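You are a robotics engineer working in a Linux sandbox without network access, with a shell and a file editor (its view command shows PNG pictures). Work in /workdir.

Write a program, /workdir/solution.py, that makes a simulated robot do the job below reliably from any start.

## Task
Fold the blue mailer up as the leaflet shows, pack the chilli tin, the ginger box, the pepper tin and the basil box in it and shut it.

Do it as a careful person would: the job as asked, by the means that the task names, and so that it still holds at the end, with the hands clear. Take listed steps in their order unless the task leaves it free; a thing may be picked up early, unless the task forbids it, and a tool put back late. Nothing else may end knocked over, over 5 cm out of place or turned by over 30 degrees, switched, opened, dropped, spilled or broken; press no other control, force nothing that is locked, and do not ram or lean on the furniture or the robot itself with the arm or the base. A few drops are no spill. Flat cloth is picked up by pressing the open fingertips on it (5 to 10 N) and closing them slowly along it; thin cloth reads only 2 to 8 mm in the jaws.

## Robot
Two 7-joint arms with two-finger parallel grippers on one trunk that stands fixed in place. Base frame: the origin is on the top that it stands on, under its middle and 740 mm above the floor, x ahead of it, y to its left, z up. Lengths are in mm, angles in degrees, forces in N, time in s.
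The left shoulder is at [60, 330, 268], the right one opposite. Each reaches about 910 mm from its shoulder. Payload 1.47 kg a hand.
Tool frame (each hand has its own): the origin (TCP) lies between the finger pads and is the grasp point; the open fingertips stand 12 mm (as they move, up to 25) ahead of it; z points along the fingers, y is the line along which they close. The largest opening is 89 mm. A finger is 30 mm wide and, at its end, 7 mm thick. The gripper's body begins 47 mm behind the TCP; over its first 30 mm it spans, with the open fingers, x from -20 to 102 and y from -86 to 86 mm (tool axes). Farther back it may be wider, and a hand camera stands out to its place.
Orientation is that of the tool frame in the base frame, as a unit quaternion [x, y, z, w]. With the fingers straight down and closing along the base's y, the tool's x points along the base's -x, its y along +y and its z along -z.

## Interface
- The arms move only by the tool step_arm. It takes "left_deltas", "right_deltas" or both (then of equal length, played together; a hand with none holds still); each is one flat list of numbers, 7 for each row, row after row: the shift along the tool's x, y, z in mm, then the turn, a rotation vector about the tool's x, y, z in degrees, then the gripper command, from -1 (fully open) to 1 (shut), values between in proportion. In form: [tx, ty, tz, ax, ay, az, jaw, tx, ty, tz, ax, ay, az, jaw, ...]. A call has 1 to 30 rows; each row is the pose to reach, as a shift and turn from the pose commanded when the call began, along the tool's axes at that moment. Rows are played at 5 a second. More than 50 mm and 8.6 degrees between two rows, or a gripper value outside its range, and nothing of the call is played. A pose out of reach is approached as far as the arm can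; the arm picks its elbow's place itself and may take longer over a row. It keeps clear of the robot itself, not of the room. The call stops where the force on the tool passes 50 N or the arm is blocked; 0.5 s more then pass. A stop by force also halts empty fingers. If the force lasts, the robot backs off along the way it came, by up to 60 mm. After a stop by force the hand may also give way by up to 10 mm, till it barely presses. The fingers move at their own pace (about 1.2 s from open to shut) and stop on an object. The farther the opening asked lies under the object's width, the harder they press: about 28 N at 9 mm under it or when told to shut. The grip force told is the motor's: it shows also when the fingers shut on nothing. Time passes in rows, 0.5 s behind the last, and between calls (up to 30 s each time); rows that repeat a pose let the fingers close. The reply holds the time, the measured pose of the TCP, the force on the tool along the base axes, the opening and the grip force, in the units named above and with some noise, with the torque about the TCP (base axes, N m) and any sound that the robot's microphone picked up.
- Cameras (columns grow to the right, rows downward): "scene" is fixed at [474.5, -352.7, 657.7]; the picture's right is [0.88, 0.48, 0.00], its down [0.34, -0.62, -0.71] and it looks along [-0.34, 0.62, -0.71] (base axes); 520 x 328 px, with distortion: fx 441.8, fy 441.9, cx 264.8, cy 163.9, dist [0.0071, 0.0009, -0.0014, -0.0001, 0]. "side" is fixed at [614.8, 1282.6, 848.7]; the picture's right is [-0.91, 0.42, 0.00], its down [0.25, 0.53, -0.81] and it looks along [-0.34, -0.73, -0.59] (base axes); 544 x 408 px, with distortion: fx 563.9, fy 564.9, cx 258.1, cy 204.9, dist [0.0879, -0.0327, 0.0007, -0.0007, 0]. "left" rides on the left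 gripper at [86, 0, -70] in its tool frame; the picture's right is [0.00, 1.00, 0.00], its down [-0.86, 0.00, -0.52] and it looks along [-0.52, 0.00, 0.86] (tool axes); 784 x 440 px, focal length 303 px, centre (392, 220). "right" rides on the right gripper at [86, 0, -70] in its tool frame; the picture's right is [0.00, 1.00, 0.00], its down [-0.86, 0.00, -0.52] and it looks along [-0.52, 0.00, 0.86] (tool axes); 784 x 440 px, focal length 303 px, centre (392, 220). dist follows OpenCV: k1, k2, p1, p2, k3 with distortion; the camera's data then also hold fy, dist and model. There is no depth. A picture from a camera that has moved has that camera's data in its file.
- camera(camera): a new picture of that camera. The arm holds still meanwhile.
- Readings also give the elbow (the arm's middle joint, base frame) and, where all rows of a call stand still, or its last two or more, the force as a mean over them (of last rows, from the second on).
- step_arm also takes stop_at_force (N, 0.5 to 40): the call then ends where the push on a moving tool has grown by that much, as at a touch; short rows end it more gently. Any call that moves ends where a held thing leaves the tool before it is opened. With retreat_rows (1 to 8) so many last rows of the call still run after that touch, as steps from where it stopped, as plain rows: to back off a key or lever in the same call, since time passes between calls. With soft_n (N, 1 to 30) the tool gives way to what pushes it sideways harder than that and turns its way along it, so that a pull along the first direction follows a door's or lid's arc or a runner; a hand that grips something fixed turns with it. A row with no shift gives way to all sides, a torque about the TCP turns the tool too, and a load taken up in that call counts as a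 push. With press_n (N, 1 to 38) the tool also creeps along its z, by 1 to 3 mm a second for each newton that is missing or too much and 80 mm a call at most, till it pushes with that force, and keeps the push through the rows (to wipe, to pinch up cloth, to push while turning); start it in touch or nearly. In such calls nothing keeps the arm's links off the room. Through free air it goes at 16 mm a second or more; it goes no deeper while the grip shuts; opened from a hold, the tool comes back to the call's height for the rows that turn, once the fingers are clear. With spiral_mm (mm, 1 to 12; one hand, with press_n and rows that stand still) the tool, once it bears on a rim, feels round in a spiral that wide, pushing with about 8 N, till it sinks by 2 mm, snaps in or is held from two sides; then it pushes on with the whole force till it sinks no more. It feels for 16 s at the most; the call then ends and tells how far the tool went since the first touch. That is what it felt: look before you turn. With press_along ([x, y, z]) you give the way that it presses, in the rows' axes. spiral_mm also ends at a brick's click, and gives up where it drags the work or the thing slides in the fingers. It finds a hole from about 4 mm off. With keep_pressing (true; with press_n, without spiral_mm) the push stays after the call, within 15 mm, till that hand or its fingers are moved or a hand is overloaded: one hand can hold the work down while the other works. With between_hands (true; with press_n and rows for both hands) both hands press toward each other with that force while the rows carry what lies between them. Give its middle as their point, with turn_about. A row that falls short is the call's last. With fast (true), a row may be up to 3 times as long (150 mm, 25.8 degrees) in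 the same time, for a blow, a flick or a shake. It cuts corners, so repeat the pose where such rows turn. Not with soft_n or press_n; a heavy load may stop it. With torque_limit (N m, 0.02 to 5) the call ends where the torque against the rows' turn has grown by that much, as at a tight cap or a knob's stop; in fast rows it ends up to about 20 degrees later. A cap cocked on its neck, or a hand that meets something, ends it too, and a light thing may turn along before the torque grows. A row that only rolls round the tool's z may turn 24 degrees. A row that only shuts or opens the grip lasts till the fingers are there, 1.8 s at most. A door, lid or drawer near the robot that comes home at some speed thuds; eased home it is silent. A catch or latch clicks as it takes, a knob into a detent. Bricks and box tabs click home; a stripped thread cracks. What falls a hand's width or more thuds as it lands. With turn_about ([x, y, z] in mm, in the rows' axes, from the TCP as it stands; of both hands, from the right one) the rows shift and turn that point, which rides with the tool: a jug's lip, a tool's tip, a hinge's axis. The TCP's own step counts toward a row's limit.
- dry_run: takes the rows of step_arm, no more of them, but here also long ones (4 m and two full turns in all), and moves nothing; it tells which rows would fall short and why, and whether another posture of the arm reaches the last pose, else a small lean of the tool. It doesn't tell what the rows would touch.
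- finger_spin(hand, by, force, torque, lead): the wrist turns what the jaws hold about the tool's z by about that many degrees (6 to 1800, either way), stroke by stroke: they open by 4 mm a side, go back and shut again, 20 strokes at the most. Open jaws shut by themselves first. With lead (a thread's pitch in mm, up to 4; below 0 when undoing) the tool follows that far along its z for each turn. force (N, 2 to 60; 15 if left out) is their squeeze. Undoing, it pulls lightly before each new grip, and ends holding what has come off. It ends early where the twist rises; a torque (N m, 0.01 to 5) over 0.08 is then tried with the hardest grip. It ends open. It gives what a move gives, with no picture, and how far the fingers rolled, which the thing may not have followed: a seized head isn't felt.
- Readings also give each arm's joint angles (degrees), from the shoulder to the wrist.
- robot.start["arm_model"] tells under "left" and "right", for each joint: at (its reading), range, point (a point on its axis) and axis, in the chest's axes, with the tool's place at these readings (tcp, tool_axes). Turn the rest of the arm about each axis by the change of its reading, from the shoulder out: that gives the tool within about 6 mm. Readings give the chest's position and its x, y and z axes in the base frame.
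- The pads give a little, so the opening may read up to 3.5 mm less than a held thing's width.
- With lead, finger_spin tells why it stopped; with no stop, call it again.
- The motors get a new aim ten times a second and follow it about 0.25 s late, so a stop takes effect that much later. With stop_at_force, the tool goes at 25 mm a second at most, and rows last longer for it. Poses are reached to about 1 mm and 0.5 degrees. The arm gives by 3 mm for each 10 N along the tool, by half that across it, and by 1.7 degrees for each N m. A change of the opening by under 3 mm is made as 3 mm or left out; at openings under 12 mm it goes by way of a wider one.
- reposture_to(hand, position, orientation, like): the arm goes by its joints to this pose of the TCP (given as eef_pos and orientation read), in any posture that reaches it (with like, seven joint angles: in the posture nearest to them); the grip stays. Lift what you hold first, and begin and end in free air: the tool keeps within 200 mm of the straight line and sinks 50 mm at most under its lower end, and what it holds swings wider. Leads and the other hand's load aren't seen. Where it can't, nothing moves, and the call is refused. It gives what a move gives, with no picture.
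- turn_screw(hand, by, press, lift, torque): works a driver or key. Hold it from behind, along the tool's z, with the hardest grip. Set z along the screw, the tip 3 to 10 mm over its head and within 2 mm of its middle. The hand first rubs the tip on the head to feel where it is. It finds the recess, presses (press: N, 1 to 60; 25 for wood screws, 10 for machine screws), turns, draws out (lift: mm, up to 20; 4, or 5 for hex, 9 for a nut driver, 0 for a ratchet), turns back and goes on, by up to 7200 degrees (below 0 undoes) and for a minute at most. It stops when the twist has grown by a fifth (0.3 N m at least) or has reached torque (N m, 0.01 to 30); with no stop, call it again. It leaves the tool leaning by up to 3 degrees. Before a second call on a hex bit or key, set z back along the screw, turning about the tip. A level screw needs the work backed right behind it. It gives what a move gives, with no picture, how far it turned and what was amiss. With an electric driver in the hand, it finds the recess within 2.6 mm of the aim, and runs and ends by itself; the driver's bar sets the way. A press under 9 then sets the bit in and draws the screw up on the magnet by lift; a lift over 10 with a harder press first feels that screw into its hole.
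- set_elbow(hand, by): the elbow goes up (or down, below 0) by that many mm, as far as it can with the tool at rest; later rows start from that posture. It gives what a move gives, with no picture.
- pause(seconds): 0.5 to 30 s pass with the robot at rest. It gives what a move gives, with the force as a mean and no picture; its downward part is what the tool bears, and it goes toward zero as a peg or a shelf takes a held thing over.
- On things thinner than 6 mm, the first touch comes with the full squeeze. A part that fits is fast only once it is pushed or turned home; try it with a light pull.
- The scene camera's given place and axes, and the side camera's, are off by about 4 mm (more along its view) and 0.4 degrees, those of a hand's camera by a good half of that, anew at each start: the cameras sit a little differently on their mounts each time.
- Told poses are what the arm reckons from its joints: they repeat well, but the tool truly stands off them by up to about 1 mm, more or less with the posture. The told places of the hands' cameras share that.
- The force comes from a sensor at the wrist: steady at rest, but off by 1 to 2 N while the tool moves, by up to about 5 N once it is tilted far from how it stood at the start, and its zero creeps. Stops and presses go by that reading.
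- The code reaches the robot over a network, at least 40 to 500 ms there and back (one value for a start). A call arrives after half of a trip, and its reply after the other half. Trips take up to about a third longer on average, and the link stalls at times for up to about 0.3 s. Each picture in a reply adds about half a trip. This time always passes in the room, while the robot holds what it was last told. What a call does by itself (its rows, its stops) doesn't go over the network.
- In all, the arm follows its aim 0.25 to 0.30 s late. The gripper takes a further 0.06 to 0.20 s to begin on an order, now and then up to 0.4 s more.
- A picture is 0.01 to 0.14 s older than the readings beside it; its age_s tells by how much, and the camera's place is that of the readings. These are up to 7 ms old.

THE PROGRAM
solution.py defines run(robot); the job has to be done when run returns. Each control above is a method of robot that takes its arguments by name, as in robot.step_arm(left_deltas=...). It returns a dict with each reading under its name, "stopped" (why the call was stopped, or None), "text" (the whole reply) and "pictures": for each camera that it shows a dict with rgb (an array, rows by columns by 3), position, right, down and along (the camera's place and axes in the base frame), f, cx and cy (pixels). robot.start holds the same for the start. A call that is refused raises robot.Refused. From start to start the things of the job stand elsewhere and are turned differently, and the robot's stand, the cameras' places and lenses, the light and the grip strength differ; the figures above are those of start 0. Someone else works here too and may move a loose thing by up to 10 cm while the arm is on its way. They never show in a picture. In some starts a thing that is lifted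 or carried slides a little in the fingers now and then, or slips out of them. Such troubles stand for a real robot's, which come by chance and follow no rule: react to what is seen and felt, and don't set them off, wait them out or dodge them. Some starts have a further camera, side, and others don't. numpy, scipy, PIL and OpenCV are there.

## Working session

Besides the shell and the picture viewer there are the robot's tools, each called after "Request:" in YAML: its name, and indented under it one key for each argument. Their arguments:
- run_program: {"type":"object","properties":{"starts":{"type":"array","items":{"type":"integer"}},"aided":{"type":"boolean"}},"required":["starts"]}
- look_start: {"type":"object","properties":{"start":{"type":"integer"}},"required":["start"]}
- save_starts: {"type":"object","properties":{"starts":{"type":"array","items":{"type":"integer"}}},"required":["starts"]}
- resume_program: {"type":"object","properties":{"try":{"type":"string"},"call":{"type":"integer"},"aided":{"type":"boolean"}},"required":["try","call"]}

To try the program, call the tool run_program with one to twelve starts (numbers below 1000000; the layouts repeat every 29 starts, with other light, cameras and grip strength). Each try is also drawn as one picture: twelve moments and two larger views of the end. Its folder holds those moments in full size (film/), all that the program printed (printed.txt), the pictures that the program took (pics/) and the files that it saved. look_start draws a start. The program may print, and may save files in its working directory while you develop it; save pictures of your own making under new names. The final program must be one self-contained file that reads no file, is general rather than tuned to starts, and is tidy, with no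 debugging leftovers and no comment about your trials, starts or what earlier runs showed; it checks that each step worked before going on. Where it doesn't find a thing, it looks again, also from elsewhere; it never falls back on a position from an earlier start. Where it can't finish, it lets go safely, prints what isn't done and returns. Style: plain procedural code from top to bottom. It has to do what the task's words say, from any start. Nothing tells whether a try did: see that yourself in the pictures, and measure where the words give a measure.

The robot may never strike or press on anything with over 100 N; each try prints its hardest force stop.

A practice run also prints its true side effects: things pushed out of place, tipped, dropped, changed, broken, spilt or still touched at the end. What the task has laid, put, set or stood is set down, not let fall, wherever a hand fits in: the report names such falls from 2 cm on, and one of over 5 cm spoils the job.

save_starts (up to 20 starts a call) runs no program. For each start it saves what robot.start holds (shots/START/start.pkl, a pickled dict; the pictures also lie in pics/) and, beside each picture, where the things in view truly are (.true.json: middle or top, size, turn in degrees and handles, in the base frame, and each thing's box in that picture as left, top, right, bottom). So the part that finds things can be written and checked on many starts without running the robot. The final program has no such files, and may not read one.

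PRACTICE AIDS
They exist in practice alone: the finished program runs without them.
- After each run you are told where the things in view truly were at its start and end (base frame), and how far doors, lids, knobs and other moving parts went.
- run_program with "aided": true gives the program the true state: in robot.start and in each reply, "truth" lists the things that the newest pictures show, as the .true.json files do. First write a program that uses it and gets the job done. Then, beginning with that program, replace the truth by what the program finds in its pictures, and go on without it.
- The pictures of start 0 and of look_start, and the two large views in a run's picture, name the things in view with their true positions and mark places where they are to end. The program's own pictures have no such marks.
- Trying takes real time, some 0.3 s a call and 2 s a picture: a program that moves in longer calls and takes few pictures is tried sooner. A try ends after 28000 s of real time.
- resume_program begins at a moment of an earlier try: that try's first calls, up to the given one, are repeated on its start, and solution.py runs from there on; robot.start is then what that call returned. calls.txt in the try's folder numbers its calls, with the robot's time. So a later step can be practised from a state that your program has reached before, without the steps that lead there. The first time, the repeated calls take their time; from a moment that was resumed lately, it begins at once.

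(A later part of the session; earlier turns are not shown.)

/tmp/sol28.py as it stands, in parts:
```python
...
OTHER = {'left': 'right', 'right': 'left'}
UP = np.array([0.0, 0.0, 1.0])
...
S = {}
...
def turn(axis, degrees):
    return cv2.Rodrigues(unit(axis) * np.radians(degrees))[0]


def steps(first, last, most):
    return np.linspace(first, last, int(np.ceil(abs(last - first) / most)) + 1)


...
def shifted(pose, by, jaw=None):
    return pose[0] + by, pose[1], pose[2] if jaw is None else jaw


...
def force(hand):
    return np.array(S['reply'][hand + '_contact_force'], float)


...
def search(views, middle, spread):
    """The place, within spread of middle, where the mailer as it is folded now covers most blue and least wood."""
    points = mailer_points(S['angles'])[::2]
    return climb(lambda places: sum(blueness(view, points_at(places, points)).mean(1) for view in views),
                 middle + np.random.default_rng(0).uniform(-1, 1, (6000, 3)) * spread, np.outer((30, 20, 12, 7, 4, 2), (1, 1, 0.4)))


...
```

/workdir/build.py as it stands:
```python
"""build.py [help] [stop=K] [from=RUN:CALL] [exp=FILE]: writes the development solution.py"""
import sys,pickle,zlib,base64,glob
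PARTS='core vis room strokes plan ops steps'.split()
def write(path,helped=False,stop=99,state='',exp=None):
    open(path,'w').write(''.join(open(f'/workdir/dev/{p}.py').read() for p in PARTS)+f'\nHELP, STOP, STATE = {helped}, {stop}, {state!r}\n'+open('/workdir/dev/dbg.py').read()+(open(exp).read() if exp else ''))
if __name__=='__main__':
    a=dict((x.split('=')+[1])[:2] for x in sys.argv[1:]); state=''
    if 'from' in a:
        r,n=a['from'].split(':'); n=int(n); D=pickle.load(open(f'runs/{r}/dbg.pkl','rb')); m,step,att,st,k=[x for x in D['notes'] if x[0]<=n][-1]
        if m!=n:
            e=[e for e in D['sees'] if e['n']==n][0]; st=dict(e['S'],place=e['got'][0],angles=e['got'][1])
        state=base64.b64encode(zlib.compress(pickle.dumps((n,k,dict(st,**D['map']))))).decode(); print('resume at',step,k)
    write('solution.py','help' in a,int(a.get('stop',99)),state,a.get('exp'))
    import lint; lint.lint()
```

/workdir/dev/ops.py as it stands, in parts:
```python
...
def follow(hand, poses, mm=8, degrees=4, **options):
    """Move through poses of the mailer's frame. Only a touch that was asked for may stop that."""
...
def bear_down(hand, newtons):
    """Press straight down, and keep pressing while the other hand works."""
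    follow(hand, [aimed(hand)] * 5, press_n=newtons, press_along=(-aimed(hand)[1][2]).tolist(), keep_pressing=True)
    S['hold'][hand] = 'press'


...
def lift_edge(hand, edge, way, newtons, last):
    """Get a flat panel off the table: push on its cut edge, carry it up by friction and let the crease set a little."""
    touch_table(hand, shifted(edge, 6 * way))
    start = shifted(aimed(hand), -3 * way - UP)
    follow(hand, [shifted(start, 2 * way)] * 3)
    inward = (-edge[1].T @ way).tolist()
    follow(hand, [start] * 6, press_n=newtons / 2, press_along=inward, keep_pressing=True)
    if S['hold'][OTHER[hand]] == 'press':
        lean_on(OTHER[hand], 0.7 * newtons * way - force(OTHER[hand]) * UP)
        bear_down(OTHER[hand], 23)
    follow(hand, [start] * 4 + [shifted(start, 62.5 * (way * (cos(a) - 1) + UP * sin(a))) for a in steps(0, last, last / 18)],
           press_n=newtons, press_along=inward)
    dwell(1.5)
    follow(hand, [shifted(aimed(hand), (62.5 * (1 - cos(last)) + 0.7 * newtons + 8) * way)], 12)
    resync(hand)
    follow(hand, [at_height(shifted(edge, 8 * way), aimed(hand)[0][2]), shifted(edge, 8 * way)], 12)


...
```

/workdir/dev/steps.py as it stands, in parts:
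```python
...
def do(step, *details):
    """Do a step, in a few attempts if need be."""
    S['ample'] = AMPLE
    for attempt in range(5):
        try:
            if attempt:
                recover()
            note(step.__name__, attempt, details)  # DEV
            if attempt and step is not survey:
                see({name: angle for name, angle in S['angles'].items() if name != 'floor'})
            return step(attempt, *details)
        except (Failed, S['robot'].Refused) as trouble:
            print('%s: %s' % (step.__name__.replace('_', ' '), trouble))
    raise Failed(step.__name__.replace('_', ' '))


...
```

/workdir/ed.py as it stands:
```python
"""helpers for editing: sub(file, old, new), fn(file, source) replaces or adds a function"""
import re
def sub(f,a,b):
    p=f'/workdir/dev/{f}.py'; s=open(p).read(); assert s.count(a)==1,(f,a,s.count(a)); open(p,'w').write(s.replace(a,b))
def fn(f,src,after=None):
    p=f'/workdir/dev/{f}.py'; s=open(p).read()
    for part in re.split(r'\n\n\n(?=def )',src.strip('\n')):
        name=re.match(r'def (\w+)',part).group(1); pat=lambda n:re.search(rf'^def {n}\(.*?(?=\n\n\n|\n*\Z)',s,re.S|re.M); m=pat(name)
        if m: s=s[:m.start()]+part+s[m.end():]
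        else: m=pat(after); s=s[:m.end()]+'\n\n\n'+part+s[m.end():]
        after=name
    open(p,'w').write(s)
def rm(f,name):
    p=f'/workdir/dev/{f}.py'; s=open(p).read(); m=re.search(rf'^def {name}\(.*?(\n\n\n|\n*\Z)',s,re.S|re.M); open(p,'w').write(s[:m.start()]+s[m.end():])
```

```bash
cd /workdir && export OMP_NUM_THREADS=1 OPENBLAS_NUM_THREADS=1 && python - <<'E'
from ed import *
sub('ops',"for a in steps(0, last, last / 18)],","for a in steps(0, last, last / 9)],")
sub('steps',"for attempt in range(5):","for attempt in range(7):")
E
grep -n "attempt" dev/steps.py | head -40; grep -n "ample" dev/{core,ops,plan,steps,room}.py; python build.py stop=2; cat /tmp/le.py
```

```text
4:# Each takes the number of its attempt, and raises Failed unless it has seen or felt that it worked.
6:def lookouts(hand, attempt):
11:    way, bearing = np.sign(polar(hand, S['aim'][hand])[5] + 0.01), (28 - 20 * (attempt % 2)) * (-1 if hand == 'left' else 1)
16:def look_round(attempt):
22:    for hand in sorted(HANDS, key=lambda hand: -gap(arm_balls(hand, arc(hand, S['aim'][hand], lookouts(hand, attempt)[0], 60)),
24:        if not swing(hand, lookouts(hand, attempt)[0]):
25:            hurry(hand, arc(hand, S['aim'][hand], lookouts(hand, attempt)[0], 60))
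27:        for k, pose in enumerate(lookouts(hand, attempt)):
35:def survey(attempt):
37:    views = pictures(S['mounts']) + look_round(attempt)
53:def raise_front(attempt):
61:        lift_edge(hand, stroke[0], np.array([0, -1, 0]), (16, 14, 18)[attempt % 3], 38)
74:def crease_back(attempt):
93:def raise_back(attempt):
95:    stroke = back_fold(147 + 3 * min(attempt, 2))[0][0][k]
107:def fold_ears(attempt, s, next_task):
113:            fold_over(hand, ear_strokes(s, end, 156 + 3 * min(attempt, 2))[k], 3)
119:def raise_strip(attempt, s, next_task):
127:        lift_edge(hand, stroke[0], np.array([s, 0, 0]), (10, 12, 9)[attempt % 3], 46)
214:def roll_first_wall(attempt, s):
225:def roll_second_wall(attempt, s):
339:def pack(attempt, name):
345:            spots = spots[np.linalg.norm(spots - other[:2], axis=1) > 50 - 12 * attempt]
346:        place, clarity = find_spice(look_round(attempt), name, spots, 24)
384:def fold_wing(attempt, s):
387:    stroke = wing_strokes(s, 152 + 3 * min(attempt, 2))[k]
407:def tip_flap(attempt):
420:def fold_flap(attempt):
422:    stroke = flap_strokes(S['angles'], 126 + 4 * min(attempt, 2))[k]
431:def shut_lid(attempt):
433:        fold_flap(attempt)
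472:    """Do a step, in a few attempts if need be."""
474:    for attempt in range(7):
476:            if attempt:
478:            note(step.__name__, attempt, details)  # DEV
479:            if attempt and step is not survey:
481:            return step(attempt, *details)
dev/core.py:230:             spices={}, lifted=set(), waiting=None, clicks=0, ample=AMPLE, clear=np.full((1, 1, 1), 999.0), table=np.full((1, 1, 1), 999.0),
dev/ops.py:90:        S['ample'] += 8
dev/ops.py:456:        legs = room < S['ample'] and S['angles']['back'] + S['angles']['lid'] < 102 and (plan_pushes(tasks[0]) if flat else plan_carry(tasks, workers))
dev/plan.py:29:    samples = [stroke[k] for job in jobs for stroke in job for k in np.linspace(0, len(stroke) - 1, 6).round().astype(int)]
dev/plan.py:30:    balls, room, roll = arm_room(worker, *poses_at(places, samples))
dev/plan.py:55:    worker = max(workers, key=lambda hand: ways[hand][0] + 30 * bool(S['hold'][OTHER[hand]] and ways[hand][0] > S['ample']))
dev/plan.py:62:    return np.interp(room, [-300, -12, 0, S['ample'], S['ample'] + 10], [3000, 500, 150, 12, 0])
dev/steps.py:473:    S['ample'] = AMPLE
dev/room.py:21:        tones = np.hstack([sample(cv2.blur(view['tone'], (5, 5)), project(view, CELLS))[
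dev/room.py:22:            near & (sample(smoothness(view), project(view, CELLS)) > 0) & ~behind_robot(view, CELLS)] for view in views if view['name'] == name])
dev/room.py:56:        free |= [sample(bare, project(view, CELLS + z * UP)) > 0.5 for z in LEVELS]
dev/room.py:57:        smooth = sample(cv2.erode(bare, np.ones((7, 7))) * smoothness(view), project(view, CELLS))
lint ok; unused: ['peek']
import glob,re,sys,os
rows=[]
for d in sorted(sum([glob.glob('runs/'+g) for g in sys.argv[1:]],[])):
    try: L=open(d+'/moves.txt').read().splitlines(); log=open(d+'/log.txt').read().splitlines()
    except Exception: continue
    notes=[(int(l.split()[1]),l.split()[4:]) for l in log if l.startswith('==')]
    for i,l in enumerate(L):
        if 'lift_edge>bear_down' in l and i+1<len(L):
            m=L[i+1]; n=int(m.split()[0][1:]); att=[x for x in notes if x[0]<n][-1][1][1:] or ['0']
            v=lambda s:[[float(x) for x in t.split()] for t in re.findall(r'\[([-0-9. ]+)\]',s)]
            a,b,c=v(l),v(m),v(L[i-2])
            res='LIMIT' if 'limit' in m else 'slip' if b[0][1]>-110 else 'ok'
            rows.append((res,d[5:].replace('start',''),'a'+att[0],re.search(r' g\d+',l)[0],'hold',int(a[0][0]),int(a[0][1]),*map(int,a[-1][3:7:3]),'Fu',round(a[1][0]),'| push',int(c[0][0]),*map(int,c[-1][3:7:3]),'z',c[0][2],'end',round(b[0][1]),round(b[0][2]),round(b[1][1])))
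for r in sorted(rows): print(*r)
```

Request:
run_program:
  starts: [878806,261033,305,266310]
  aided: true

```text
start 878806: the program ran to its end; ended at 327 s after 198 calls; force stops 0; side effects: none; picture: runs/082_start878806/film.png
truly, at the start (base frame, mm): blue mailer middle [230.0, 187.0, 2.0], turned 74.0 degrees; chilli tin middle [41.0, 538.0, 15.0], turned -74.0 degrees; blue mailer inside top [226.0, 188.0, 3.0], turned 74.0 degrees; ginger box middle [118.0, 561.0, 15.0], turned -74.0 degrees; pepper tin middle [195.0, 583.0, 15.0], turned -74.0 degrees; basil box middle [272.0, 605.0, 15.0], turned -74.0 degrees; green napkin middle [203.0, 836.0, 18.0], its own corners [[233.0, 820.0, 1.0], [243.0, 941.0, 10.0], [107.0, 831.0, 51.0], [133.0, 759.0, 1.0]], 30% lying open; blue checked towel middle [-77.0, 843.0, 16.0], its own corners [[58.0, 832.0, 1.0], [13.0, 906.0, 5.0], [-216.0, 831.0, 3.0], [-114.0, 706.0, 1.0]], 30% lying open; white parts tray middle [156.0, 572.0, 6.0], turned -74.0 degrees; blue mailer left front ear middle [283.0, 39.0, 2.0], turned to -0.0 degrees (shut 90.0, open 0.0); blue mailer front wall middle [319.0, 161.0, 2.0], turned to 0.0 degrees (shut 90.0, open 0.0); blue mailer left outer wall middle [193.0, 57.0, 2.0], turned to 0.0 degrees (shut 90.0, open 0.0); blue mailer left wall top middle [183.0, 24.0, 2.0], turned to 0.0 degrees (shut 90.0, open 0.0); blue mailer left inner wall middle [174.0, -9.0, 2.0], turned to 0.0 degrees (shut 90.0, open 0.0); blue mailer right front ear middle [354.0, 284.0, 2.0], turned to -0.0 degrees (shut 90.0, open 0.0); blue mailer left back ear middle [107.0, 90.0, 2.0], turned to 0.0 degrees (shut 90.0, open 0.0)
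truly, at the end (base frame, mm): blue mailer middle [204.0, 199.0, 2.0], turned 90.0 degrees; chilli tin middle [41.0, 538.0, 15.0], turned -74.0 degrees; blue mailer inside top [200.0, 199.0, 3.0], turned 90.0 degrees; ginger box middle [118.0, 561.0, 15.0], turned -74.0 degrees; pepper tin middle [195.0, 583.0, 15.0], turned -74.0 degrees; basil box middle [272.0, 605.0, 15.0], turned -74.0 degrees; blue mailer back wall middle [110.0, 199.0, 2.0], turned to 0.0 degrees (shut 90.0, open 0.0); blue mailer front wall middle [271.0, 199.0, 32.0], turned to 79.2 degrees (shut 90.0, open 0.0); blue mailer left back ear middle [112.0, 71.0, 2.0], turned to 0.1 degrees (shut 90.0, open 0.0); blue mailer left outer wall middle [204.0, 64.0, 2.0], turned to 0.0 degrees (shut 90.0, open 0.0); blue mailer right front ear middle [270.0, 327.0, 31.0], turned to -0.8 degrees (shut 90.0, open 0.0); blue mailer left front ear middle [272.0, 72.0, 31.0], turned to -0.8 degrees (shut 90.0, open 0.0); blue mailer left wall top middle [204.0, 29.0, 2.0], turned to -0.0 degrees (shut 90.0, open 0.0); blue mailer lid middle [19.0, 198.0, 2.0], turned to -0.0 degrees (shut 90.0, open 0.0); blue mailer left lid wing middle [19.0, 83.0, 2.0], turned to 0.1 degrees (shut 90.0, open 0.0); blue mailer left inner wall middle [205.0, -5.0, 2.0], turned to -0.0 degrees (shut 90.0, open 0.0)
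truly, parts that move: blue mailer left front ear turns from 90 (shut) to 0 (open) degrees: -0 at the start, -12.4 to -0 on the way, -0.8 at the end; blue mailer front wall turns from 90 (shut) to 0 (open) degrees: 0 at the start, 0 to 140.8 on the way, 79.2 at the end; blue mailer left outer wall turns from 90 (shut) to 0 (open) degrees: 0 at the start, 0 to 0.2 on the way, 0 at the end; blue mailer left wall top turns from 90 (shut) to 0 (open) degrees: 0 at the start, 0 to 0 on the way, -0 at the end; blue mailer left inner wall turns from 90 (shut) to 0 (open) degrees: 0 at the start, 0 to 0 on the way, -0 at the end; blue mailer right front ear turns from 90 (shut) to 0 (open) degrees: -0 at the start, -12.4 to -0 on the way, -0.8 at the end; blue mailer left back ear turns from 90 (shut) to 0 (open) degrees: 0 at the start, 0 to 0.1 on the way, 0.1 at the end; blue mailer right outer wall turns from 90 (shut) to 0 (open) degrees: 0 at the start, 0 to 0.4 on the way, 0 at the end

start 261033: the program ran to its end; ended at 229 s after 177 calls; force stops 1, the hardest at 50 N; side effects: none; picture: runs/082_start261033/film.png
truly, at the start (base frame, mm): blue mailer middle [200.0, 175.0, 2.0], turned 76.0 degrees; chilli tin middle [85.0, 550.0, 15.0], turned -73.0 degrees; blue mailer inside top [196.0, 176.0, 3.0], turned 76.0 degrees; ginger box middle [162.0, 573.0, 15.0], turned -73.0 degrees; pepper tin middle [238.0, 596.0, 15.0], turned -73.0 degrees; basil box middle [315.0, 619.0, 15.0], turned -73.0 degrees; green napkin middle [203.0, 836.0, 18.0], its own corners [[233.0, 820.0, 1.0], [243.0, 941.0, 10.0], [107.0, 831.0, 51.0], [133.0, 759.0, 1.0]], 30% lying open; blue checked towel middle [-77.0, 843.0, 16.0], its own corners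 [[58.0, 832.0, 1.0], [13.0, 906.0, 5.0], [-216.0, 831.0, 3.0], [-114.0, 706.0, 1.0]], 30% lying open; blue mailer front wall middle [290.0, 153.0, 2.0], turned to 0.0 degrees (shut 90.0, open 0.0); blue mailer left front ear middle [259.0, 29.0, 2.0], turned to -0.0 degrees (shut 90.0, open 0.0); white parts tray middle [200.0, 585.0, 6.0], turned -73.0 degrees; blue mailer right front ear middle [319.0, 277.0, 2.0], turned to -0.0 degrees (shut 90.0, open 0.0); blue mailer left outer wall middle [168.0, 44.0, 2.0], turned to 0.0 degrees (shut 90.0, open 0.0); blue mailer left wall top middle [160.0, 10.0, 2.0], turned to 0.0 degrees (shut 90.0, open 0.0); blue mailer left inner wall middle [152.0, -24.0, 2.0], turned to 0.0 degrees (shut 90.0, open 0.0); blue mailer right outer wall middle [232.0, 306.0, 2.0], turned to 0.0 degrees (shut 90.0, open 0.0)
truly, at the end (base frame, mm): blue mailer middle [190.0, 176.0, 2.0], turned 83.0 degrees; chilli tin middle [85.0, 550.0, 15.0], turned -73.0 degrees; blue mailer inside top [186.0, 176.0, 3.0], turned 83.0 degrees; ginger box middle [162.0, 573.0, 15.0], turned -73.0 degrees; pepper tin middle [238.0, 596.0, 15.0], turned -73.0 degrees; basil box middle [315.0, 619.0, 15.0], turned -73.0 degrees; blue mailer back wall middle [98.0, 188.0, 2.0], turned to 0.0 degrees (shut 90.0, open 0.0); blue mailer front wall middle [257.0, 167.0, 32.0], turned to 77.8 degrees (shut 90.0, open 0.0); blue mailer left back ear middle [82.0, 61.0, 2.0], turned to 0.1 degrees (shut 90.0, open 0.0); blue mailer left outer wall middle [172.0, 42.0, 2.0], turned to 0.1 degrees (shut 90.0, open 0.0); blue mailer right front ear middle [274.0, 293.0, 31.0], turned to -0.7 degrees (shut 90.0, open 0.0); blue mailer left wall top middle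 [168.0, 7.0, 2.0], turned to -0.0 degrees (shut 90.0, open 0.0); blue mailer left front ear middle [241.0, 40.0, 31.0], turned to -0.7 degrees (shut 90.0, open 0.0); blue mailer lid middle [7.0, 199.0, 2.0], turned to -0.0 degrees (shut 90.0, open 0.0); blue mailer left lid wing middle [-9.0, 85.0, 2.0], turned to 0.0 degrees (shut 90.0, open 0.0); blue mailer left inner wall middle [163.0, -27.0, 2.0], turned to -0.0 degrees (shut 90.0, open 0.0)
truly, parts that move: blue mailer front wall turns from 90 (shut) to 0 (open) degrees: 0 at the start, 0 to 140.2 on the way, 77.8 at the end; blue mailer left front ear turns from 90 (shut) to 0 (open) degrees: -0 at the start, -11.2 to -0 on the way, -0.7 at the end; blue mailer right front ear turns from 90 (shut) to 0 (open) degrees: -0 at the start, -11.2 to -0 on the way, -0.7 at the end; blue mailer left outer wall turns from 90 (shut) to 0 (open) degrees: 0 at the start, 0 to 0.1 on the way, 0.1 at the end; blue mailer left wall top turns from 90 (shut) to 0 (open) degrees: 0 at the start, 0 to 0 on the way, -0 at the end; blue mailer left inner wall turns from 90 (shut) to 0 (open) degrees: 0 at the start, 0 to 0 on the way, -0 at the end; blue mailer right outer wall turns from 90 (shut) to 0 (open) degrees: 0 at the start, 0 to 0.4 on the way, 0 at the end; blue mailer right wall top turns from 90 (shut) to 0 (open) degrees: 0 at the start, 0 to 0 on the way, 0 at the end

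start 305: the program ran to its end; ended at 293 s after 159 calls; force stops 0; side effects: none; picture: runs/082_start305/film.png
truly, at the start (base frame, mm): blue mailer middle [226.0, -252.0, 2.0], turned 83.0 degrees; chilli tin middle [42.0, 168.0, 15.0], turned -91.0 degrees; blue mailer inside top [222.0, -252.0, 3.0], turned 83.0 degrees; ginger box middle [122.0, 167.0, 15.0], turned -91.0 degrees; pepper tin middle [202.0, 165.0, 15.0], turned -91.0 degrees; basil box middle [282.0, 164.0, 15.0], turned -91.0 degrees; blue mailer front wall middle [318.0, -264.0, 2.0], turned to 0.0 degrees (shut 90.0, open 0.0); blue mailer right front ear middle [333.0, -137.0, 2.0], turned to -0.0 degrees (shut 90.0, open 0.0); blue mailer right outer wall middle [243.0, -118.0, 2.0], turned to 0.0 degrees (shut 90.0, open 0.0); blue mailer left front ear middle [301.0, -390.0, 2.0], turned to -0.0 degrees (shut 90.0, open 0.0); blue mailer right wall top middle [247.0, -84.0, 2.0], turned to 0.0 degrees (shut 90.0, open 0.0); blue mailer right inner wall middle [252.0, -50.0, 2.0], turned to 0.0 degrees (shut 90.0, open 0.0); blue mailer left outer wall middle [209.0, -386.0, 2.0], turned to 0.0 degrees (shut 90.0, open 0.0); blue mailer back wall middle [133.0, -240.0, 2.0], turned to -0.0 degrees (shut 90.0, open 0.0); white parts tray middle [162.0, 166.0, 6.0], turned -91.0 degrees; blue mailer right back ear middle [151.0, -114.0, 2.0], turned to 0.0 degrees (shut 90.0, open 0.0)
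truly, at the end (base frame, mm): blue mailer middle [203.0, -142.0, 2.0], turned 104.0 degrees; chilli tin middle [42.0, 168.0, 15.0], turned -91.0 degrees; blue mailer inside top [199.0, -143.0, 3.0], turned 104.0 degrees; ginger box middle [122.0, 167.0, 15.0], turned -91.0 degrees; pepper tin middle [202.0, 165.0, 15.0], turned -91.0 degrees; basil box middle [282.0, 164.0, 15.0], turned -91.0 degrees; blue mailer front wall middle [268.0, -125.0, 32.0], turned to 79.5 degrees (shut 90.0, open 0.0); blue mailer back wall middle [113.0, -165.0, 2.0], turned to 0.0 degrees (shut 90.0, open 0.0); blue mailer right back ear middle [82.0, -41.0, 2.0], turned to 0.1 degrees (shut 90.0, open 0.0); blue mailer right outer wall middle [169.0, -11.0, 2.0], turned to 0.1 degrees (shut 90.0, open 0.0); blue mailer left front ear middle [300.0, -248.0, 31.0], turned to -0.8 degrees (shut 90.0, open 0.0); blue mailer right front ear middle [236.0, -1.0, 31.0], turned to -0.8 degrees (shut 90.0, open 0.0); blue mailer right wall top middle [160.0, 23.0, 2.0], turned to -0.0 degrees (shut 90.0, open 0.0); blue mailer lid middle [24.0, -188.0, 2.0], turned to -0.0 degrees (shut 90.0, open 0.0); blue mailer right lid wing middle [-6.0, -76.0, 2.0], turned to 0.0 degrees (shut 90.0, open 0.0); blue mailer right inner wall middle [152.0, 56.0, 2.0], turned to -0.0 degrees (shut 90.0, open 0.0)
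truly, parts that move: blue mailer front wall turns from 90 (shut) to 0 (open) degrees: 0 at the start, 0 to 140.6 on the way, 79.5 at the end; blue mailer right front ear turns from 90 (shut) to 0 (open) degrees: -0 at the start, -11.9 to -0 on the way, -0.8 at the end; blue mailer right outer wall turns from 90 (shut) to 0 (open) degrees: 0 at the start, 0 to 0.2 on the way, 0.1 at the end; blue mailer left front ear turns from 90 (shut) to 0 (open) degrees: -0 at the start, -11.9 to 0.1 on the way, -0.8 at the end; blue mailer right wall top turns from 90 (shut) to 0 (open) degrees: 0 at the start, 0 to 0 on the way, -0 at the end; blue mailer right inner wall turns from 90 (shut) to 0 (open) degrees: 0 at the start, 0 to 0 on the way, -0 at the end; blue mailer left outer wall turns from 90 (shut) to 0 (open) degrees: 0 at the start, 0 to 0.3 on the way, 0.1 at the end; blue mailer back wall turns from 90 (shut) to 0 (open) degrees: -0 at the start, -0 to 0.1 on the way, 0 at the end

start 266310: the program ran to its end; ended at 242 s after 172 calls; force stops 1, the hardest at 50 N; side effects: none; picture: runs/082_start266310/film.png
truly, at the start (base frame, mm): blue mailer middle [258.0, 160.0, 2.0], turned 91.0 degrees; chilli tin middle [232.0, 535.0, 15.0], turned 63.0 degrees; blue mailer inside top [254.0, 160.0, 3.0], turned 91.0 degrees; ginger box middle [161.0, 572.0, 15.0], turned 63.0 degrees; pepper tin middle [89.0, 608.0, 15.0], turned 63.0 degrees; basil box middle [18.0, 644.0, 15.0], turned 63.0 degrees; blue mailer left front ear middle [351.0, 33.0, 2.0], turned to -0.0 degrees (shut 90.0, open 0.0); blue mailer front wall middle [351.0, 161.0, 2.0], turned to 0.0 degrees (shut 90.0, open 0.0); blue mailer left outer wall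 middle [260.0, 25.0, 2.0], turned to 0.0 degrees (shut 90.0, open 0.0); blue mailer left wall top middle [260.0, -10.0, 2.0], turned to 0.0 degrees (shut 90.0, open 0.0); blue mailer left inner wall middle [260.0, -44.0, 2.0], turned to 0.0 degrees (shut 90.0, open 0.0); blue mailer right front ear middle [349.0, 288.0, 2.0], turned to -0.0 degrees (shut 90.0, open 0.0); green napkin middle [203.0, 836.0, 18.0], its own corners [[233.0, 820.0, 1.0], [243.0, 941.0, 10.0], [107.0, 831.0, 51.0], [133.0, 759.0, 1.0]], 30% lying open; white parts tray middle [125.0, 590.0, 6.0], turned 63.0 degrees; blue checked towel middle [-76.0, 843.0, 16.0], its own corners [[58.0, 832.0, 1.0], [13.0, 906.0, 5.0], [-216.0, 831.0, 3.0], [-114.0, 706.0, 1.0]], 30% lying open; blue mailer left back ear middle [168.0, 31.0, 2.0], turned to 0.0 degrees (shut 90.0, open 0.0)
truly, at the end (base frame, mm): blue mailer middle [250.0, 158.0, 2.0], turned 96.0 degrees; chilli tin middle [232.0, 535.0, 15.0], turned 63.0 degrees; blue mailer inside top [246.0, 158.0, 3.0], turned 96.0 degrees; ginger box middle [161.0, 572.0, 15.0], turned 63.0 degrees; pepper tin middle [89.0, 608.0, 15.0], turned 63.0 degrees; basil box middle [18.0, 644.0, 15.0], turned 63.0 degrees; blue mailer back wall middle [157.0, 149.0, 2.0], turned to 0.0 degrees (shut 90.0, open 0.0); blue mailer front wall middle [318.0, 165.0, 32.0], turned to 77.5 degrees (shut 90.0, open 0.0); blue mailer left back ear middle [171.0, 22.0, 2.0], turned to 0.1 degrees (shut 90.0, open 0.0); blue mailer left outer wall middle [263.0, 24.0, 2.0], turned to 0.0 degrees (shut 90.0, open 0.0); blue mailer right front ear middle [306.0, 291.0, 31.0], turned to -0.8 degrees (shut 90.0, open 0.0); blue mailer left wall top middle [267.0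, -11.0, 2.0], turned to -0.0 degrees (shut 90.0, open 0.0); blue mailer left front ear middle [330.0, 38.0, 31.0], turned to -0.8 degrees (shut 90.0, open 0.0); blue mailer lid middle [66.0, 140.0, 2.0], turned to -0.0 degrees (shut 90.0, open 0.0); blue mailer left lid wing middle [77.0, 25.0, 2.0], turned to 0.0 degrees (shut 90.0, open 0.0); blue mailer left inner wall middle [270.0, -45.0, 2.0], turned to -0.0 degrees (shut 90.0, open 0.0)
truly, parts that move: blue mailer left front ear turns from 90 (shut) to 0 (open) degrees: -0 at the start, -9.9 to -0 on the way, -0.8 at the end; blue mailer front wall turns from 90 (shut) to 0 (open) degrees: 0 at the start, 0 to 139.6 on the way, 77.5 at the end; blue mailer left outer wall turns from 90 (shut) to 0 (open) degrees: 0 at the start, 0 to 0.1 on the way, 0 at the end; blue mailer left wall top turns from 90 (shut) to 0 (open) degrees: 0 at the start, 0 to 0 on the way, -0 at the end; blue mailer left inner wall turns from 90 (shut) to 0 (open) degrees: 0 at the start, 0 to 0 on the way, -0 at the end; blue mailer right front ear turns from 90 (shut) to 0 (open) degrees: -0 at the start, -9.9 to 0.5 on the way, -0.8 at the end; blue mailer left back ear turns from 90 (shut) to 0 (open) degrees: 0 at the start, 0 to 0.1 on the way, 0.1 at the end; blue mailer right outer wall turns from 90 (shut) to 0 (open) degrees: 0 at the start, 0 to 0.4 on the way, 0 at the end
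```

```bash
cd /workdir; python /tmp/le.py '082_*'; grep -h "lift_edge" runs/082_start261033/moves.txt | cut -c1-260 | head -30
```

```text
LIMIT 082_261033 a2  g16 hold -43 44 128 0 Fu -2 | push 28 161 18 z 0.2 end -137 2 1
LIMIT 082_266310 a2  g18 hold -44 43 129 -22 Fu -3 | push 28 152 27 z -0.7 end -137 1 -1
ok 082_261033 a3  g16 hold -43 44 128 0 Fu -2 | push 28 162 18 z -0.3 end -123 40 -11
ok 082_266310 a3  g19 hold -43 43 130 -24 Fu -2 | push 28 153 27 z -0.8 end -124 40 -10
ok 082_305 a2  g14 hold 44 44 133 4 Fu 2 | push -28 154 20 z 0.2 end -118 41 -10
ok 082_878806 a3  g15 hold -43 43 122 -10 Fu 0 | push 27 163 20 z 0.7 end -122 40 -10
slip 082_261033 a0  g16 hold -43 44 127 3 Fu -1 | push 28 159 16 z -0.4 end -96 36 0
slip 082_261033 a1  g16 hold -43 44 127 1 Fu 0 | push 28 160 17 z -0.5 end -98 37 0
slip 082_266310 a0  g19 hold -43 43 128 -19 Fu -2 | push 28 151 24 z -0.8 end -99 37 0
slip 082_266310 a1  g19 hold -43 43 129 -19 Fu -2 | push 28 151 26 z -0.9 end -99 36 0
slip 082_305 a0  g14 hold 43 44 132 7 Fu 2 | push -28 154 17 z -0.4 end -96 37 0
slip 082_305 a1  g13 hold 44 44 133 6 Fu 1 | push -28 154 18 z -0.6 end -107 37 0
slip 082_878806 a0  g15 hold -43 44 121 -5 Fu -2 | push 28 161 16 z -0.1 end -96 37 0
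slip 082_878806 a1  g15 hold -43 43 122 -6 Fu 0 | push 28 162 17 z -0.2 end -98 37 0
slip 082_878806 a2  g14 hold -43 43 122 -8 Fu -1 | push 28 163 19 z 0.2 end -96 37 0
  #48 t=71 l lift_edge>touch_table>reach>travel>go tip [  27.5 -144.9   21.1] F [-0.1  0.5 -0.2] oF [-3.6 -0.5 21.9] op 0.0 g18   [  7  -4  23 157   4  26  13]
  #49 t=74 l lift_edge>touch_table tip [  27.7 -145.4   -0.7] F [ 0.1 -0.2  0.2] oF [-3.4 -0.5 22. ] op 0.0 g18 stopped in row 9 (left hand): force  [  6   0  23 157   0  21  16]
  #50 t=75 l lift_edge tip [  27.7 -144.3   -0.5] F [ 0.  -1.4  2.6] oF [-3.5 -0.4 21.8] op 0.0 g18   [  6   0  23 158   0  21  16]
  #51 t=77 l lift_edge tip [  28.7 -139.3   -0.4] F [ 3.6 -8.   0.8] oF [-3.3 -0.1 21.7] op 0.0 g16   [  6   0  23 159   0  20  16]
  #52 t=78 r lift_edge>lean_on tip [-43.3  44.4   2.1] F [-1.1  5.9 22.2] oF [ 3.5 -7.9  0.7] op 0.0 g16   [ 76  21   3 127  -1  31   3]
  #53 t=80 r lift_edge>bear_down tip [-43.3  44.4   2.1] F [-1.2  5.6 22.3] oF [ 3.4 -7.9  0.6] op 0.0 g16   [ 76  21   3 127  -1  31   3]
  #54 t=83 l lift_edge tip [ 28.1 -96.   36.3] F [-0.2 -0.5  0.3] oF [-3.3  6.6 23.5] op 0.0 g18   [ 13 -17  22 166  13  31   9]
  #56 t=86 l lift_edge tip [  28.1 -128.6   36.2] F [-0.  -0.3  0.2] oF [-3.   6.8 23.2] op 0.0 g18   [  9 -11  22 160   8  30  10]
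  #57 t=88 l lift_edge tip [  28.3 -147.4    1.4] F [0.3 0.2 0.5] oF [-3.2  6.6 23.2] op 0.0 g18   [  6   0  22 157   0  22  15]
  #86 t=117 l lift_edge>touch_table>reach>travel>go tip [  27.8 -144.4   21. ] F [-0.   0.1  0.5] oF [-3.8 -0.2 21.9] op 0.0 g18   [ 14  -5  14 158   2  26  15]
  #87 t=119 l lift_edge>touch_table tip [  27.7 -145.4   -0.5] F [-0.1 -0.   0.6] oF [-3.5 -0.2 21.6] op 0.0 g18 stopped in row 9 (left hand): force  [ 14   0  14 158   0  21  17]
  #88 t=120 l lift_edge tip [  27.9 -144.7   -0.7] F [-0.3 -1.3  2.8] oF [-3.8 -0.2 21.7] op 0.0 g18   [ 14   0  14 159   0  21  17]
  #89 t=122 l lift_edge tip [  28.4 -138.9   -0.5] F [ 2.3 -7.   0.4] oF [-3.7  0.1 21.9] op 0.0 g15   [ 14  -1  15 160   0  20  17]
  #90 t=123 r lift_edge>lean_on tip [-43.8  44.    2. ] F [-1.2  4.4 19.9] oF [ 2.3 -7.   0.5] op 0.0 g16   [ 76  20   2 127  -1  31   1]
  #91 t=125 r lift_edge>bear_down tip [-43.8  44.    2. ] F [-0.5  5.  21.3] oF [ 2.3 -6.9  0.4] op 0.0 g16   [ 76  20   3 127  -1  31   1]
  #92 t=128 l lift_edge tip [ 28.2 -98.   36.7] F [-0.2 -0.   0.1] oF [-3.4  6.7 24. ] op 0.0 g18   [ 18 -18  15 166   8  31  14]
  #94 t=132 l lift_edge tip [  28.1 -129.5   36.8] F [0.2 0.1 0.1] oF [-3.1  6.6 23.9] op 0.0 g18   [ 16 -11  14 161   5  30  14]
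  #95 t=133 l lift_edge tip [  27.9 -147.1    0.4] F [ 0.1 -0.1  0.1] oF [-3.3  6.7 24.1] op 0.0 g18   [ 14   0  14 158   0  21  17]
  #124 t=162 l lift_edge>touch_table>reach>travel>go tip [  27.4 -144.    21.6] F [-0.3  0.  -0.1] oF [-3.8  0.1 21.5] op 0.0 g18   [ 14  -6  14 159   3  26  16]
  #125 t=165 l lift_edge>touch_table tip [  28.2 -144.9   -0.8] F [ 0.  -0.2  0.7] oF [-3.5  0.  21.7] op 0.0 g18 stopped in row 9 (left hand): force  [ 14  -1  14 159   0  21  18]
  #126 t=166 l lift_edge tip [  27.7 -144.6   -0.8] F [ 1.2 -1.   2.8] oF [-3.5  0.1 21.6] op 0.0 g18   [ 14  -1  14 159   0  21  18]
  #127 t=168 l lift_edge tip [  28.4 -138.7    0.2] F [ 3.6 -8.1  0.7] oF [-3.5  0.3 21.5] op 0.0 g16   [ 14  -2  14 161   1  20  18]
  #128 t=169 r lift_edge>lean_on tip [-43.7  44.2   2. ] F [-0.3  6.1 19.8] oF [ 3.4 -8.1  0.7] op 0.0 g16   [ 76  20   3 128  -1  30   0]
  #129 t=171 r lift_edge>bear_down tip [-43.7  44.2   1.9] F [-1.5  6.1 22.2] oF [ 3.3 -8.   0.7] op 0.0 g16   [ 76  20   3 128  -1  30   0]
  #130 t=172 l lift_edge tip [  28.7 -136.6    1.9] F [ 0.   0.6 -0.1] oF [-1.4 -0.1  2.1] op 0.0 g18 stopped in row 4 (right hand): the force on the tool passed its limit at 50 N (the readings are from after the stop)  [ 14  -3  14 162   1  19  19]
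  #155 t=199 l lift_edge>touch_table>reach>travel>go tip [  27.4 -144.5   20.9] F [-0.   0.1  0.1] oF [-3.3 -0.4 22.1] op 0.0 g18   [ 16  -7  12 160   3  26  17]
  #156 t=201 l lift_edge>touch_table tip [  27.8 -145.1   -0.7] F [0.3 0.3 0.4] oF [-3.2 -0.6 21.9] op 0.0 g18 stopped in row 9 (left hand): force  [ 15  -2  13 161   1  21  18]
  #157 t=202 l lift_edge tip [  28.2 -144.2   -0.9] F [-0.3 -1.5  2.5] oF [-3.2 -0.6 22. ] op 0.0 g18   [ 15  -2  13 161   1  21  18]
  #158 t=204 l lift_edge tip [  28.6 -139.    -0.3] F [ 3.1 -8.8  0.4] oF [-3.  -0.1 21.9] op 0.0 g16   [ 15  -3  13 162   2  20  18]
  #159 t=205 r lift_edge>lean_on tip [-43.6  44.1   1.8] F [-2.3  6.1 21.8] oF [ 3.1 -8.7  0.4] op 0.0 g15   [ 77  20   3 128  -1  30   0]
```

```bash
cd /workdir && cat > /tmp/le2.py <<'E'
import glob,re,sys,os
rows=[]
for d in sorted(sum([glob.glob('runs/'+g) for g in sys.argv[1:]],[])):
    try: L=open(d+'/moves.txt').read().splitlines(); log=open(d+'/log.txt').read().splitlines()
    except Exception: continue
    notes=[(int(l.split()[1]),l.split()[4:]) for l in log if l.startswith('==')]
    for i,l in enumerate(L):
        if 'lift_edge>bear_down' in l and i+1<len(L):
            m=L[i+1]; n=int(m.split()[0][1:]); att=[x for x in notes if x[0]<n][-1][1][1:] or ['0']
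            v=lambda s:[[float(x) for x in t.split()] for t in re.findall(r'\[([-0-9. ]+)\]',s)]
            a,b,c,e=v(l),v(m),v(L[i-2]),v(L[i-3])
            res='LIMIT' if 'limit' in m else 'slip' if b[0][1]>-110 else 'ok'
            if att[0]=='0': rows.append((res,d[5:].replace('start',''),m.split()[2],'F',c[1],'dx',round(c[0][0]-e[0][0],1),'y',c[0][1],'z',c[0][2],'j',list(map(int,c[-1])),'end',b[0]))
for r in sorted(rows): print(*r)
E
python /tmp/le2.py '07[5-9]_*' '08*'; python - <<'E'
import re
def show(f,name):
    s=open('/workdir/dev/'+f+'.py').read()
    m=re.search(r'^def '+name+r'\(.*?(?=^def |\Z)',s,re.S|re.M)
    print(m.group(0))
show('strokes','front_lift')
E
sed -n 1,50p dev/strokes.py
```

```text
LIMIT 080_261033 l F [1.2, -6.9, 0.2] dx 0.9 y -139.1 z 0.1 j [7, -1, 22, 159, 0, 20, 16] end [29.8, -136.9, 1.1]
LIMIT 080_305 r F [-2.4, -8.3, -0.1] dx -0.9 y -139.5 z -0.1 j [35, 3, 0, 154, 0, 21, 17] end [-29.4, -136.2, 2.1]
ok 077_203 l F [2.1, -8.3, -0.2] dx 0.2 y -139.4 z 1.5 j [-8, 0, 2, 158, 0, 21, 20] end [27.8, -121.4, 43.6]
ok 077_211 l F [3.2, -9.4, -0.5] dx 1.2 y -137.6 z 2.0 j [2, -1, 22, 159, 0, 20, 15] end [28.0, -117.1, 43.9]
ok 077_219 l F [3.4, -8.8, 0.0] dx -0.5 y -139.4 z 1.6 j [-6, 1, 14, 155, -2, 21, 35] end [27.8, -122.0, 42.7]
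ok 077_223 r F [-0.7, -8.4, 1.0] dx -0.5 y -139.7 z -0.7 j [29, -15, 15, 174, 10, 21, 83] end [27.0, -126.6, 37.4]
ok 077_224 l F [1.2, -9.9, -0.1] dx -1.0 y -138.8 z 0.4 j [32, -3, 3, 162, 0, 20, 56] end [-30.4, -122.8, 41.3]
ok 077_7 r F [0.9, -8.3, 0.6] dx 0.1 y -138.5 z 0.6 j [39, 31, 9, 109, -9, 38, 80] end [30.6, -119.1, 44.6]
ok 078_214 r F [-1.7, -8.5, -0.4] dx 0.8 y -138.8 z 0.0 j [27, -12, 22, 171, 13, 20, 55] end [30.7, -122.5, 40.7]
ok 078_219 l F [2.1, -7.4, 0.1] dx 0.3 y -139.6 z 1.4 j [-15, -2, 17, 160, 1, 20, 28] end [27.3, -123.0, 42.8]
ok 078_317 l F [0.3, -7.1, 0.1] dx 0.2 y -139.2 z -0.4 j [37, 54, 9, 69, -10, 56, 86] end [30.1, -120.2, 39.8]
ok 078_40404 r F [0.5, -7.8, 0.0] dx 0.1 y -139.4 z 1.6 j [36, 28, 9, 116, -8, 36, 66] end [-28.6, -122.1, 43.9]
ok 078_500001 r F [1.1, -7.8, 0.2] dx 0.6 y -139.4 z 0.1 j [39, 20, 11, 129, -8, 30, 89] end [31.5, -121.4, 42.3]
ok 078_731245 l F [2.9, -7.5, 0.5] dx -0.8 y -140.0 z 0.6 j [7, -6, 3, 166, 0, 20, 36] end [26.3, -121.5, 42.4]
ok 078_90417 r F [-2.4, -7.0, 0.4] dx -0.6 y -140.1 z 1.4 j [23, 0, -1, 159, 0, 21, 33] end [-27.5, -122.7, 42.9]
ok 079_229 r F [0.7, -7.5, 2.7] dx -0.4 y -139.1 z -0.8 j [41, 22, 10, 126, -7, 31, 83] end [28.4, -123.9, 39.7]
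ok 079_999983 l F [2.7, -8.7, 0.5] dx 0.6 y -139.5 z -0.4 j [18, -2, 3, 160, 0, 20, 39] end [27.2, -123.3, 40.5]
ok 080_119220 l F [2.3, -8.8, 0.0] dx 1.0 y -138.0 z -0.4 j [12, 0, 4, 158, 0, 21, 27] end [27.5, -121.1, 41.6]
ok 080_2255 l F [1.6, -6.8, 0.9] dx 0.6 y -139.9 z -0.5 j [12, -4, 2, 163, 0, 20, 47] end [27.8, -125.5, 39.3]
ok 080_318 l F [1.0, -7.6, 7.0] dx 0.2 y -139.1 z -0.6 j [73, 1, 0, 155, 0, 22, -159] end [-28.0, -129.0, 34.2]
ok 080_35804 r F [0.9, -7.6, 1.6] dx -0.4 y -139.2 z -0.4 j [39, 23, 8, 123, -7, 32, 80] end [30.5, -121.8, 40.9]
ok 080_449509 l F [1.1, -8.1, 0.3] dx -0.1 y -138.0 z -0.6 j [7, -3, 23, 161, 2, 20, 56] end [-30.2, -121.8, 40.5]
ok 080_602535 l F [0.4, -8.1, 1.4] dx 0.4 y -139.6 z -0.2 j [27, 11, 2, 143, -2, 25, 59] end [30.0, -122.3, 39.6]
ok 080_783017 r F [-0.4, -7.9, 2.4] dx -0.1 y -138.9 z -0.2 j [43, 19, 10, 130, -7, 30, 92] end [30.3, -122.4, 40.3]
ok 080_90417 r F [-2.7, -7.6, 0.3] dx -0.9 y -140.6 z -0.3 j [22, 0, 0, 158, 0, 21, 32] end [-28.3, -123.2, 41.0]
ok 080_9671 r F [2.3, -7.8, -0.3] dx -0.1 y -139.0 z 0.4 j [50, 40, 0, 94, 0, 44, 54] end [-28.4, -122.1, 43.4]
slip 077_216 l F [1.9, -8.2, -0.4] dx 0.5 y -138.4 z 2.0 j [22, 3, 2, 152, 0, 22, 26] end [27.5, -105.7, 37.8]
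slip 077_229 l F [3.8, -8.6, -0.2] dx 0.5 y -138.7 z 1.8 j [6, -1, 11, 159, 0, 20, 18] end [27.8, -67.5, 38.3]
slip 077_28 l F [3.8, -7.8, 0.2] dx 0.3 y -139.2 z 1.3 j [3, -5, 16, 164, 3, 20, 16] end [28.1, -68.3, 37.2]
slip 078_266310 l F [3.1, -7.6, 0.2] dx 1.1 y -139.7 z 0.9 j [18, 5, 4, 151, -1, 22, 24] end [27.9, -68.0, 37.4]
slip 078_305 r F [-2.1, -8.0, 0.0] dx -0.5 y -139.6 z 1.3 j [35, 1, 3, 156, 0, 21, 19] end [-28.0, -64.6, 37.6]
slip 078_999983 l F [2.6, -6.7, 0.4] dx 0.0 y -139.6 z 0.6 j [19, -2, 2, 160, 0, 21, 39] end [27.8, -66.1, 37.7]
slip 079_266310 l F [1.6, -7.8, 0.3] dx 0.4 y -139.9 z -0.7 j [20, 5, 2, 151, 0, 22, 24] end [28.0, -74.2, 36.8]
slip 080_878806 l F [2.8, -8.1, 0.6] dx 0.2 y -139.3 z 0.1 j [22, -2, 0, 161, 0, 20, 15] end [28.5, -58.9, 37.3]
slip 081_261033 l F [2.1, -6.9, 0.3] dx 0.7 y -139.6 z -0.2 j [7, 0, 22, 159, 0, 20, 16] end [27.9, -71.4, 36.7]
slip 081_266310 l F [2.0, -7.8, 0.1] dx 0.6 y -139.8 z -0.7 j [19, 5, 3, 151, -1, 22, 25] end [28.1, -83.9, 36.2]
slip 081_305 r F [-2.2, -7.3, 0.0] dx -0.5 y -139.7 z -0.3 j [32, 3, 3, 154, 0, 22, 17] end [-27.3, -88.8, 37.2]
slip 081_878806 l F [1.7, -5.6, 1.9] dx 0.1 y -139.8 z -0.2 j [21, -2, 0, 161, 0, 20, 15] end [28.2, -72.0, 36.9]
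slip 082_261033 l F [3.6, -8.0, 0.8] dx 1.0 y -139.3 z -0.4 j [6, 0, 23, 159, 0, 20, 16] end [28.1, -96.0, 36.3]
slip 082_266310 l F [2.0, -7.8, 0.4] dx 0.7 y -140.0 z -0.8 j [18, 5, 4, 151, -1, 22, 24] end [27.7, -99.2, 36.8]
slip 082_305 r F [-2.4, -7.2, 0.0] dx -1.1 y -139.3 z -0.4 j [33, 3, 2, 154, 0, 22, 17] end [-27.9, -96.3, 36.9]
slip 082_878806 l F [2.5, -8.0, 0.4] dx 0.3 y -139.6 z -0.1 j [24, -2, -2, 161, 0, 20, 16] end [27.8, -96.4, 37.0]
def front_lift(last=146):
    angles = np.r_[0, steps(18, last, 6)]
    strokes = [raising((u, -61.5), (0, -1), np.interp(angles, [0, 18, 66, 120], [62.5, 58.5, 62.5, 69]), camera, angles,
                       leans=np.interp(angles, [30, 130], [0, 26])) for u in (-28, 28) for camera in (90, 270)]
    holds = floor_holds((-45, 0, 45), (44,), (0, 180)) + floor_holds((-45, 0, 45), (40,), (90,))
    return [strokes], holds, ['front', 'left front ear', 'right front ear']





# ---------------------------------------------------------------- strokes and holds, in the mailer's frame

def floor_holds(us, vs, cameras=(0, 90, 180, 270)):
    return [fingers([u, v, 3], camera) for u in us for v in vs for camera in cameras]


def leaning_holds(spots, lean=15):
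    """Shut fingers that press on the card with a corner. Each spot is u, v and the heading toward which the hand leans."""
    return [fingers([u - 15 * cos(way), v - 15 * sin(way), 3 + 15 * sin(lean)], way + half, 0.0, (lean * cos(way), lean * sin(way)))
            for u, v, way in spots for half in (0, 180)]


def front_grips(us=(-72, -40, 40, 72)):
    """Grips on the front wall, clear of a side wall that hangs in half rolled."""
    ends = [on_panel(S['angles'], SIDES[s] + ' inner', s * 234, 0) for s in (-1, 1)]
    limits = [s * max(s * u - 32 if z > 40 else 99, 30) for s, (u, _, z) in zip((-1, 1), ends)]
    return [fingers([u, -61.5, 30], camera) for u in np.clip(us, *limits) for camera in (0, 180)]


def spread(grip, jaw):
    """A grip on the front wall, opened outward: the inner finger stays near the wall's foot."""
    return shifted(grip, [0, min(0, 8 - jaw / 2), tip_length(jaw) - tip_length(0)], jaw)


def raising(crease, way, length, camera, angles, below=18, leans=0):
    """Poses in which the fingers' narrow side carries the free edge of a panel round its crease; the hand may lean outward."""
    way, poses = np.array([way[0], way[1], 0.0]), []
    for angle, radius, lean in np.broadcast(angles, length, leans):
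        along, out, finger = (way * cos(a) + UP * sin(a) for a in (angle, angle - 90, max(angle, 90 - lean)))
        point = np.array([crease[0], crease[1], 1.5]) + 1.5 * out + radius * along - below * finger
        poses.append(touching([point[0], point[1], max(point[2], 1)], -way, camera, lean * way[:2]))
    return poses


def front_lift(last=146):
    angles = np.r_[0, steps(18, last, 6)]
    strokes = [raising((u, -61.5), (0, -1), np.interp(angles, [0, 18, 66, 120], [62.5, 58.5, 62.5, 69]), camera, angles,
                       leans=np.interp(angles, [30, 130], [0, 26])) for u in (-28, 28) for camera in (90, 270)]
    holds = floor_holds((-45, 0, 45), (44,), (0, 180)) + floor_holds((-45, 0, 45), (40,), (90,))
    return [strokes], holds, ['front', 'left front ear', 'right front ear']


def back_crease(grips):
    strokes = [[shifted(grip, [0, 123 * (1 - cos(a)), 123 * sin(a)], 0.0) for a in steps(0, 75, 6.25)] for grip in grips]
    holds = leaning_holds([(s * u, 108, 90 - s * way) for s in SIDES for u, way in ((30, 0), (70, 45), (80, 75))])
    return [strokes], floor_holds((-70, 0, 70), (103,), (0, 90, 180)) + holds[::2], list(PANELS)
```

```bash
cd /workdir && sed -n 268,345p dev/ops.py; grep -n "def force" -A4 dev/core.py dev/ops.py
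```

```text
def aimed(hand):
    """The commanded pose of a hand in the mailer's frame."""
    tcp, axes, jaw = S['aim'][hand]
    return to_mailer(S['place'], tcp), turn(UP, -S['place'][2]) @ axes, jaw


def reach(hand, pose):
    """Bring a hand down to a pose of the mailer's frame; if the mailer lies loose, make sure that it is still there."""
    target = placed(S['place'], pose)
    travel(hand, target)
    if not S['hold'][OTHER[hand]]:
        see()
        require(distance(placed(S['place'], pose), target) < 20, 'the mailer has moved')
        travel(hand, placed(S['place'], pose))
    if not S['hold'][hand]:
        set_jaw(hand, pose[2])
    resync(hand)


def follow(hand, poses, mm=8, degrees=4, **options):
    """Move through poses of the mailer's frame. Only a touch that was asked for may stop that."""
    slack = 10 + lag(hand) + np.linalg.norm(force(hand)) + 30 * ('press_n' in options)
    stopped = move(hand, [placed(S['place'], pose) for pose in poses], mm, degrees, **options)
    require(not stopped or 'as was asked' in stopped, stopped)
    check_arrival(hand, slack + np.linalg.norm(force(hand)))
    return stopped


def let_go(*hands):
    for hand in hands:
        hold, S['hold'][hand], grip = S['hold'][hand], None, aimed(hand)
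        if hold == 'press':
            follow(hand, [shifted(grip, (16 + 0.6 * force(hand)[2]) * UP)], 12)
        elif hold == 'front':
            follow(hand, [spread(grip, jaw) for jaw in (16, 30, 45, 60, 72, 72)], 15)
            set_jaw(hand, 72)
            rise(hand, 160 if may_tip() else 125)
            S['angles']['front'] = S['front at rest']
            if not S['hold'][OTHER[hand]]:
                S['place'] = S['place'] + turn(UP, S['place'][2])[:, 1] * (89 - S['front at rest']) / 3
        elif hold in ('flap', 'wall'):
            set_jaw(hand, 42)
            follow(hand, [shifted(grip, -65 * grip[1][:, 2], 42)], 45)


def go_ahead(hand, pose, hold):
    """Where the other hand, at its hold, would bar a hand's way to a pose, send the hand ahead to wait over that."""
    other, over = OTHER[hand], placed(S['place'], shifted(pose, 20 * UP))
    aim, S['aim'][other] = S['aim'][other], placed(S['place'], hold)
    room, S['aim'][other] = route(hand, S['aim'][hand], over)[0], aim
    if room < -10:
        print('   ahead', hand, round(room))  # DEV
        let_go(*HANDS)
        travel(hand, over)
        S['waiting'] = hand


def lean_on(hand, push, jaw=None):
    """Shift a hand's aim so that it presses with about a given force, a vector in the mailer's frame."""
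    move(hand, [shifted(S['aim'][hand], 0.38 * (force(hand) + turn(UP, S['place'][2]) @ push), jaw)] * 2, 3, 4)


def bear_down(hand, newtons):
    """Press straight down, and keep pressing while the other hand works."""
    follow(hand, [aimed(hand)] * 5, press_n=newtons, press_along=(-aimed(hand)[1][2]).tolist(), keep_pressing=True)
    S['hold'][hand] = 'press'


def press_down(hand, pose, newtons):
    """Pin the card to the table with the fingertips."""
    reach(hand, shifted(pose, 25 * UP))
    follow(hand, [shifted(pose, z * UP) for z in np.r_[14, steps(4, -newtons / 3, 3)]], 12)
    for _ in range(2):
        lean_on(hand, -newtons * UP)
    bear_down(hand, newtons)
    S['angles']['floor'] = 0.0
    require(force(hand)[2] > newtons / 2 and distance(measured(hand), placed(S['place'], pose)) < 12, 'the card is not pinned down')

dev/core.py:248:def force(hand):
dev/core.py-249-    return np.array(S['reply'][hand + '_contact_force'], float)
dev/core.py-250-
dev/core.py-251-
dev/core.py-252-def resync(hand):
```

```bash
cd /workdir && export OMP_NUM_THREADS=1 OPENBLAS_NUM_THREADS=1 && python - <<'E'
from ed import *
sub('ops',"for a in steps(0, last, last / 9)],","for a in steps(0, last, last / 18)],")
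sub('ops',"""        bear_down(OTHER[hand], 23)
    follow(hand, [start] * 4""","""        bear_down(OTHER[hand], 23)
        along = np.cross(UP, way)
        start = shifted(start, 1.3 * along * (force(hand) @ turn(UP, S['place'][2]) @ along))  # a drag along the edge would use up the friction
    follow(hand, [start] * 4""")
E
python build.py stop=2
```

```text
lint ok; unused: ['peek']
```

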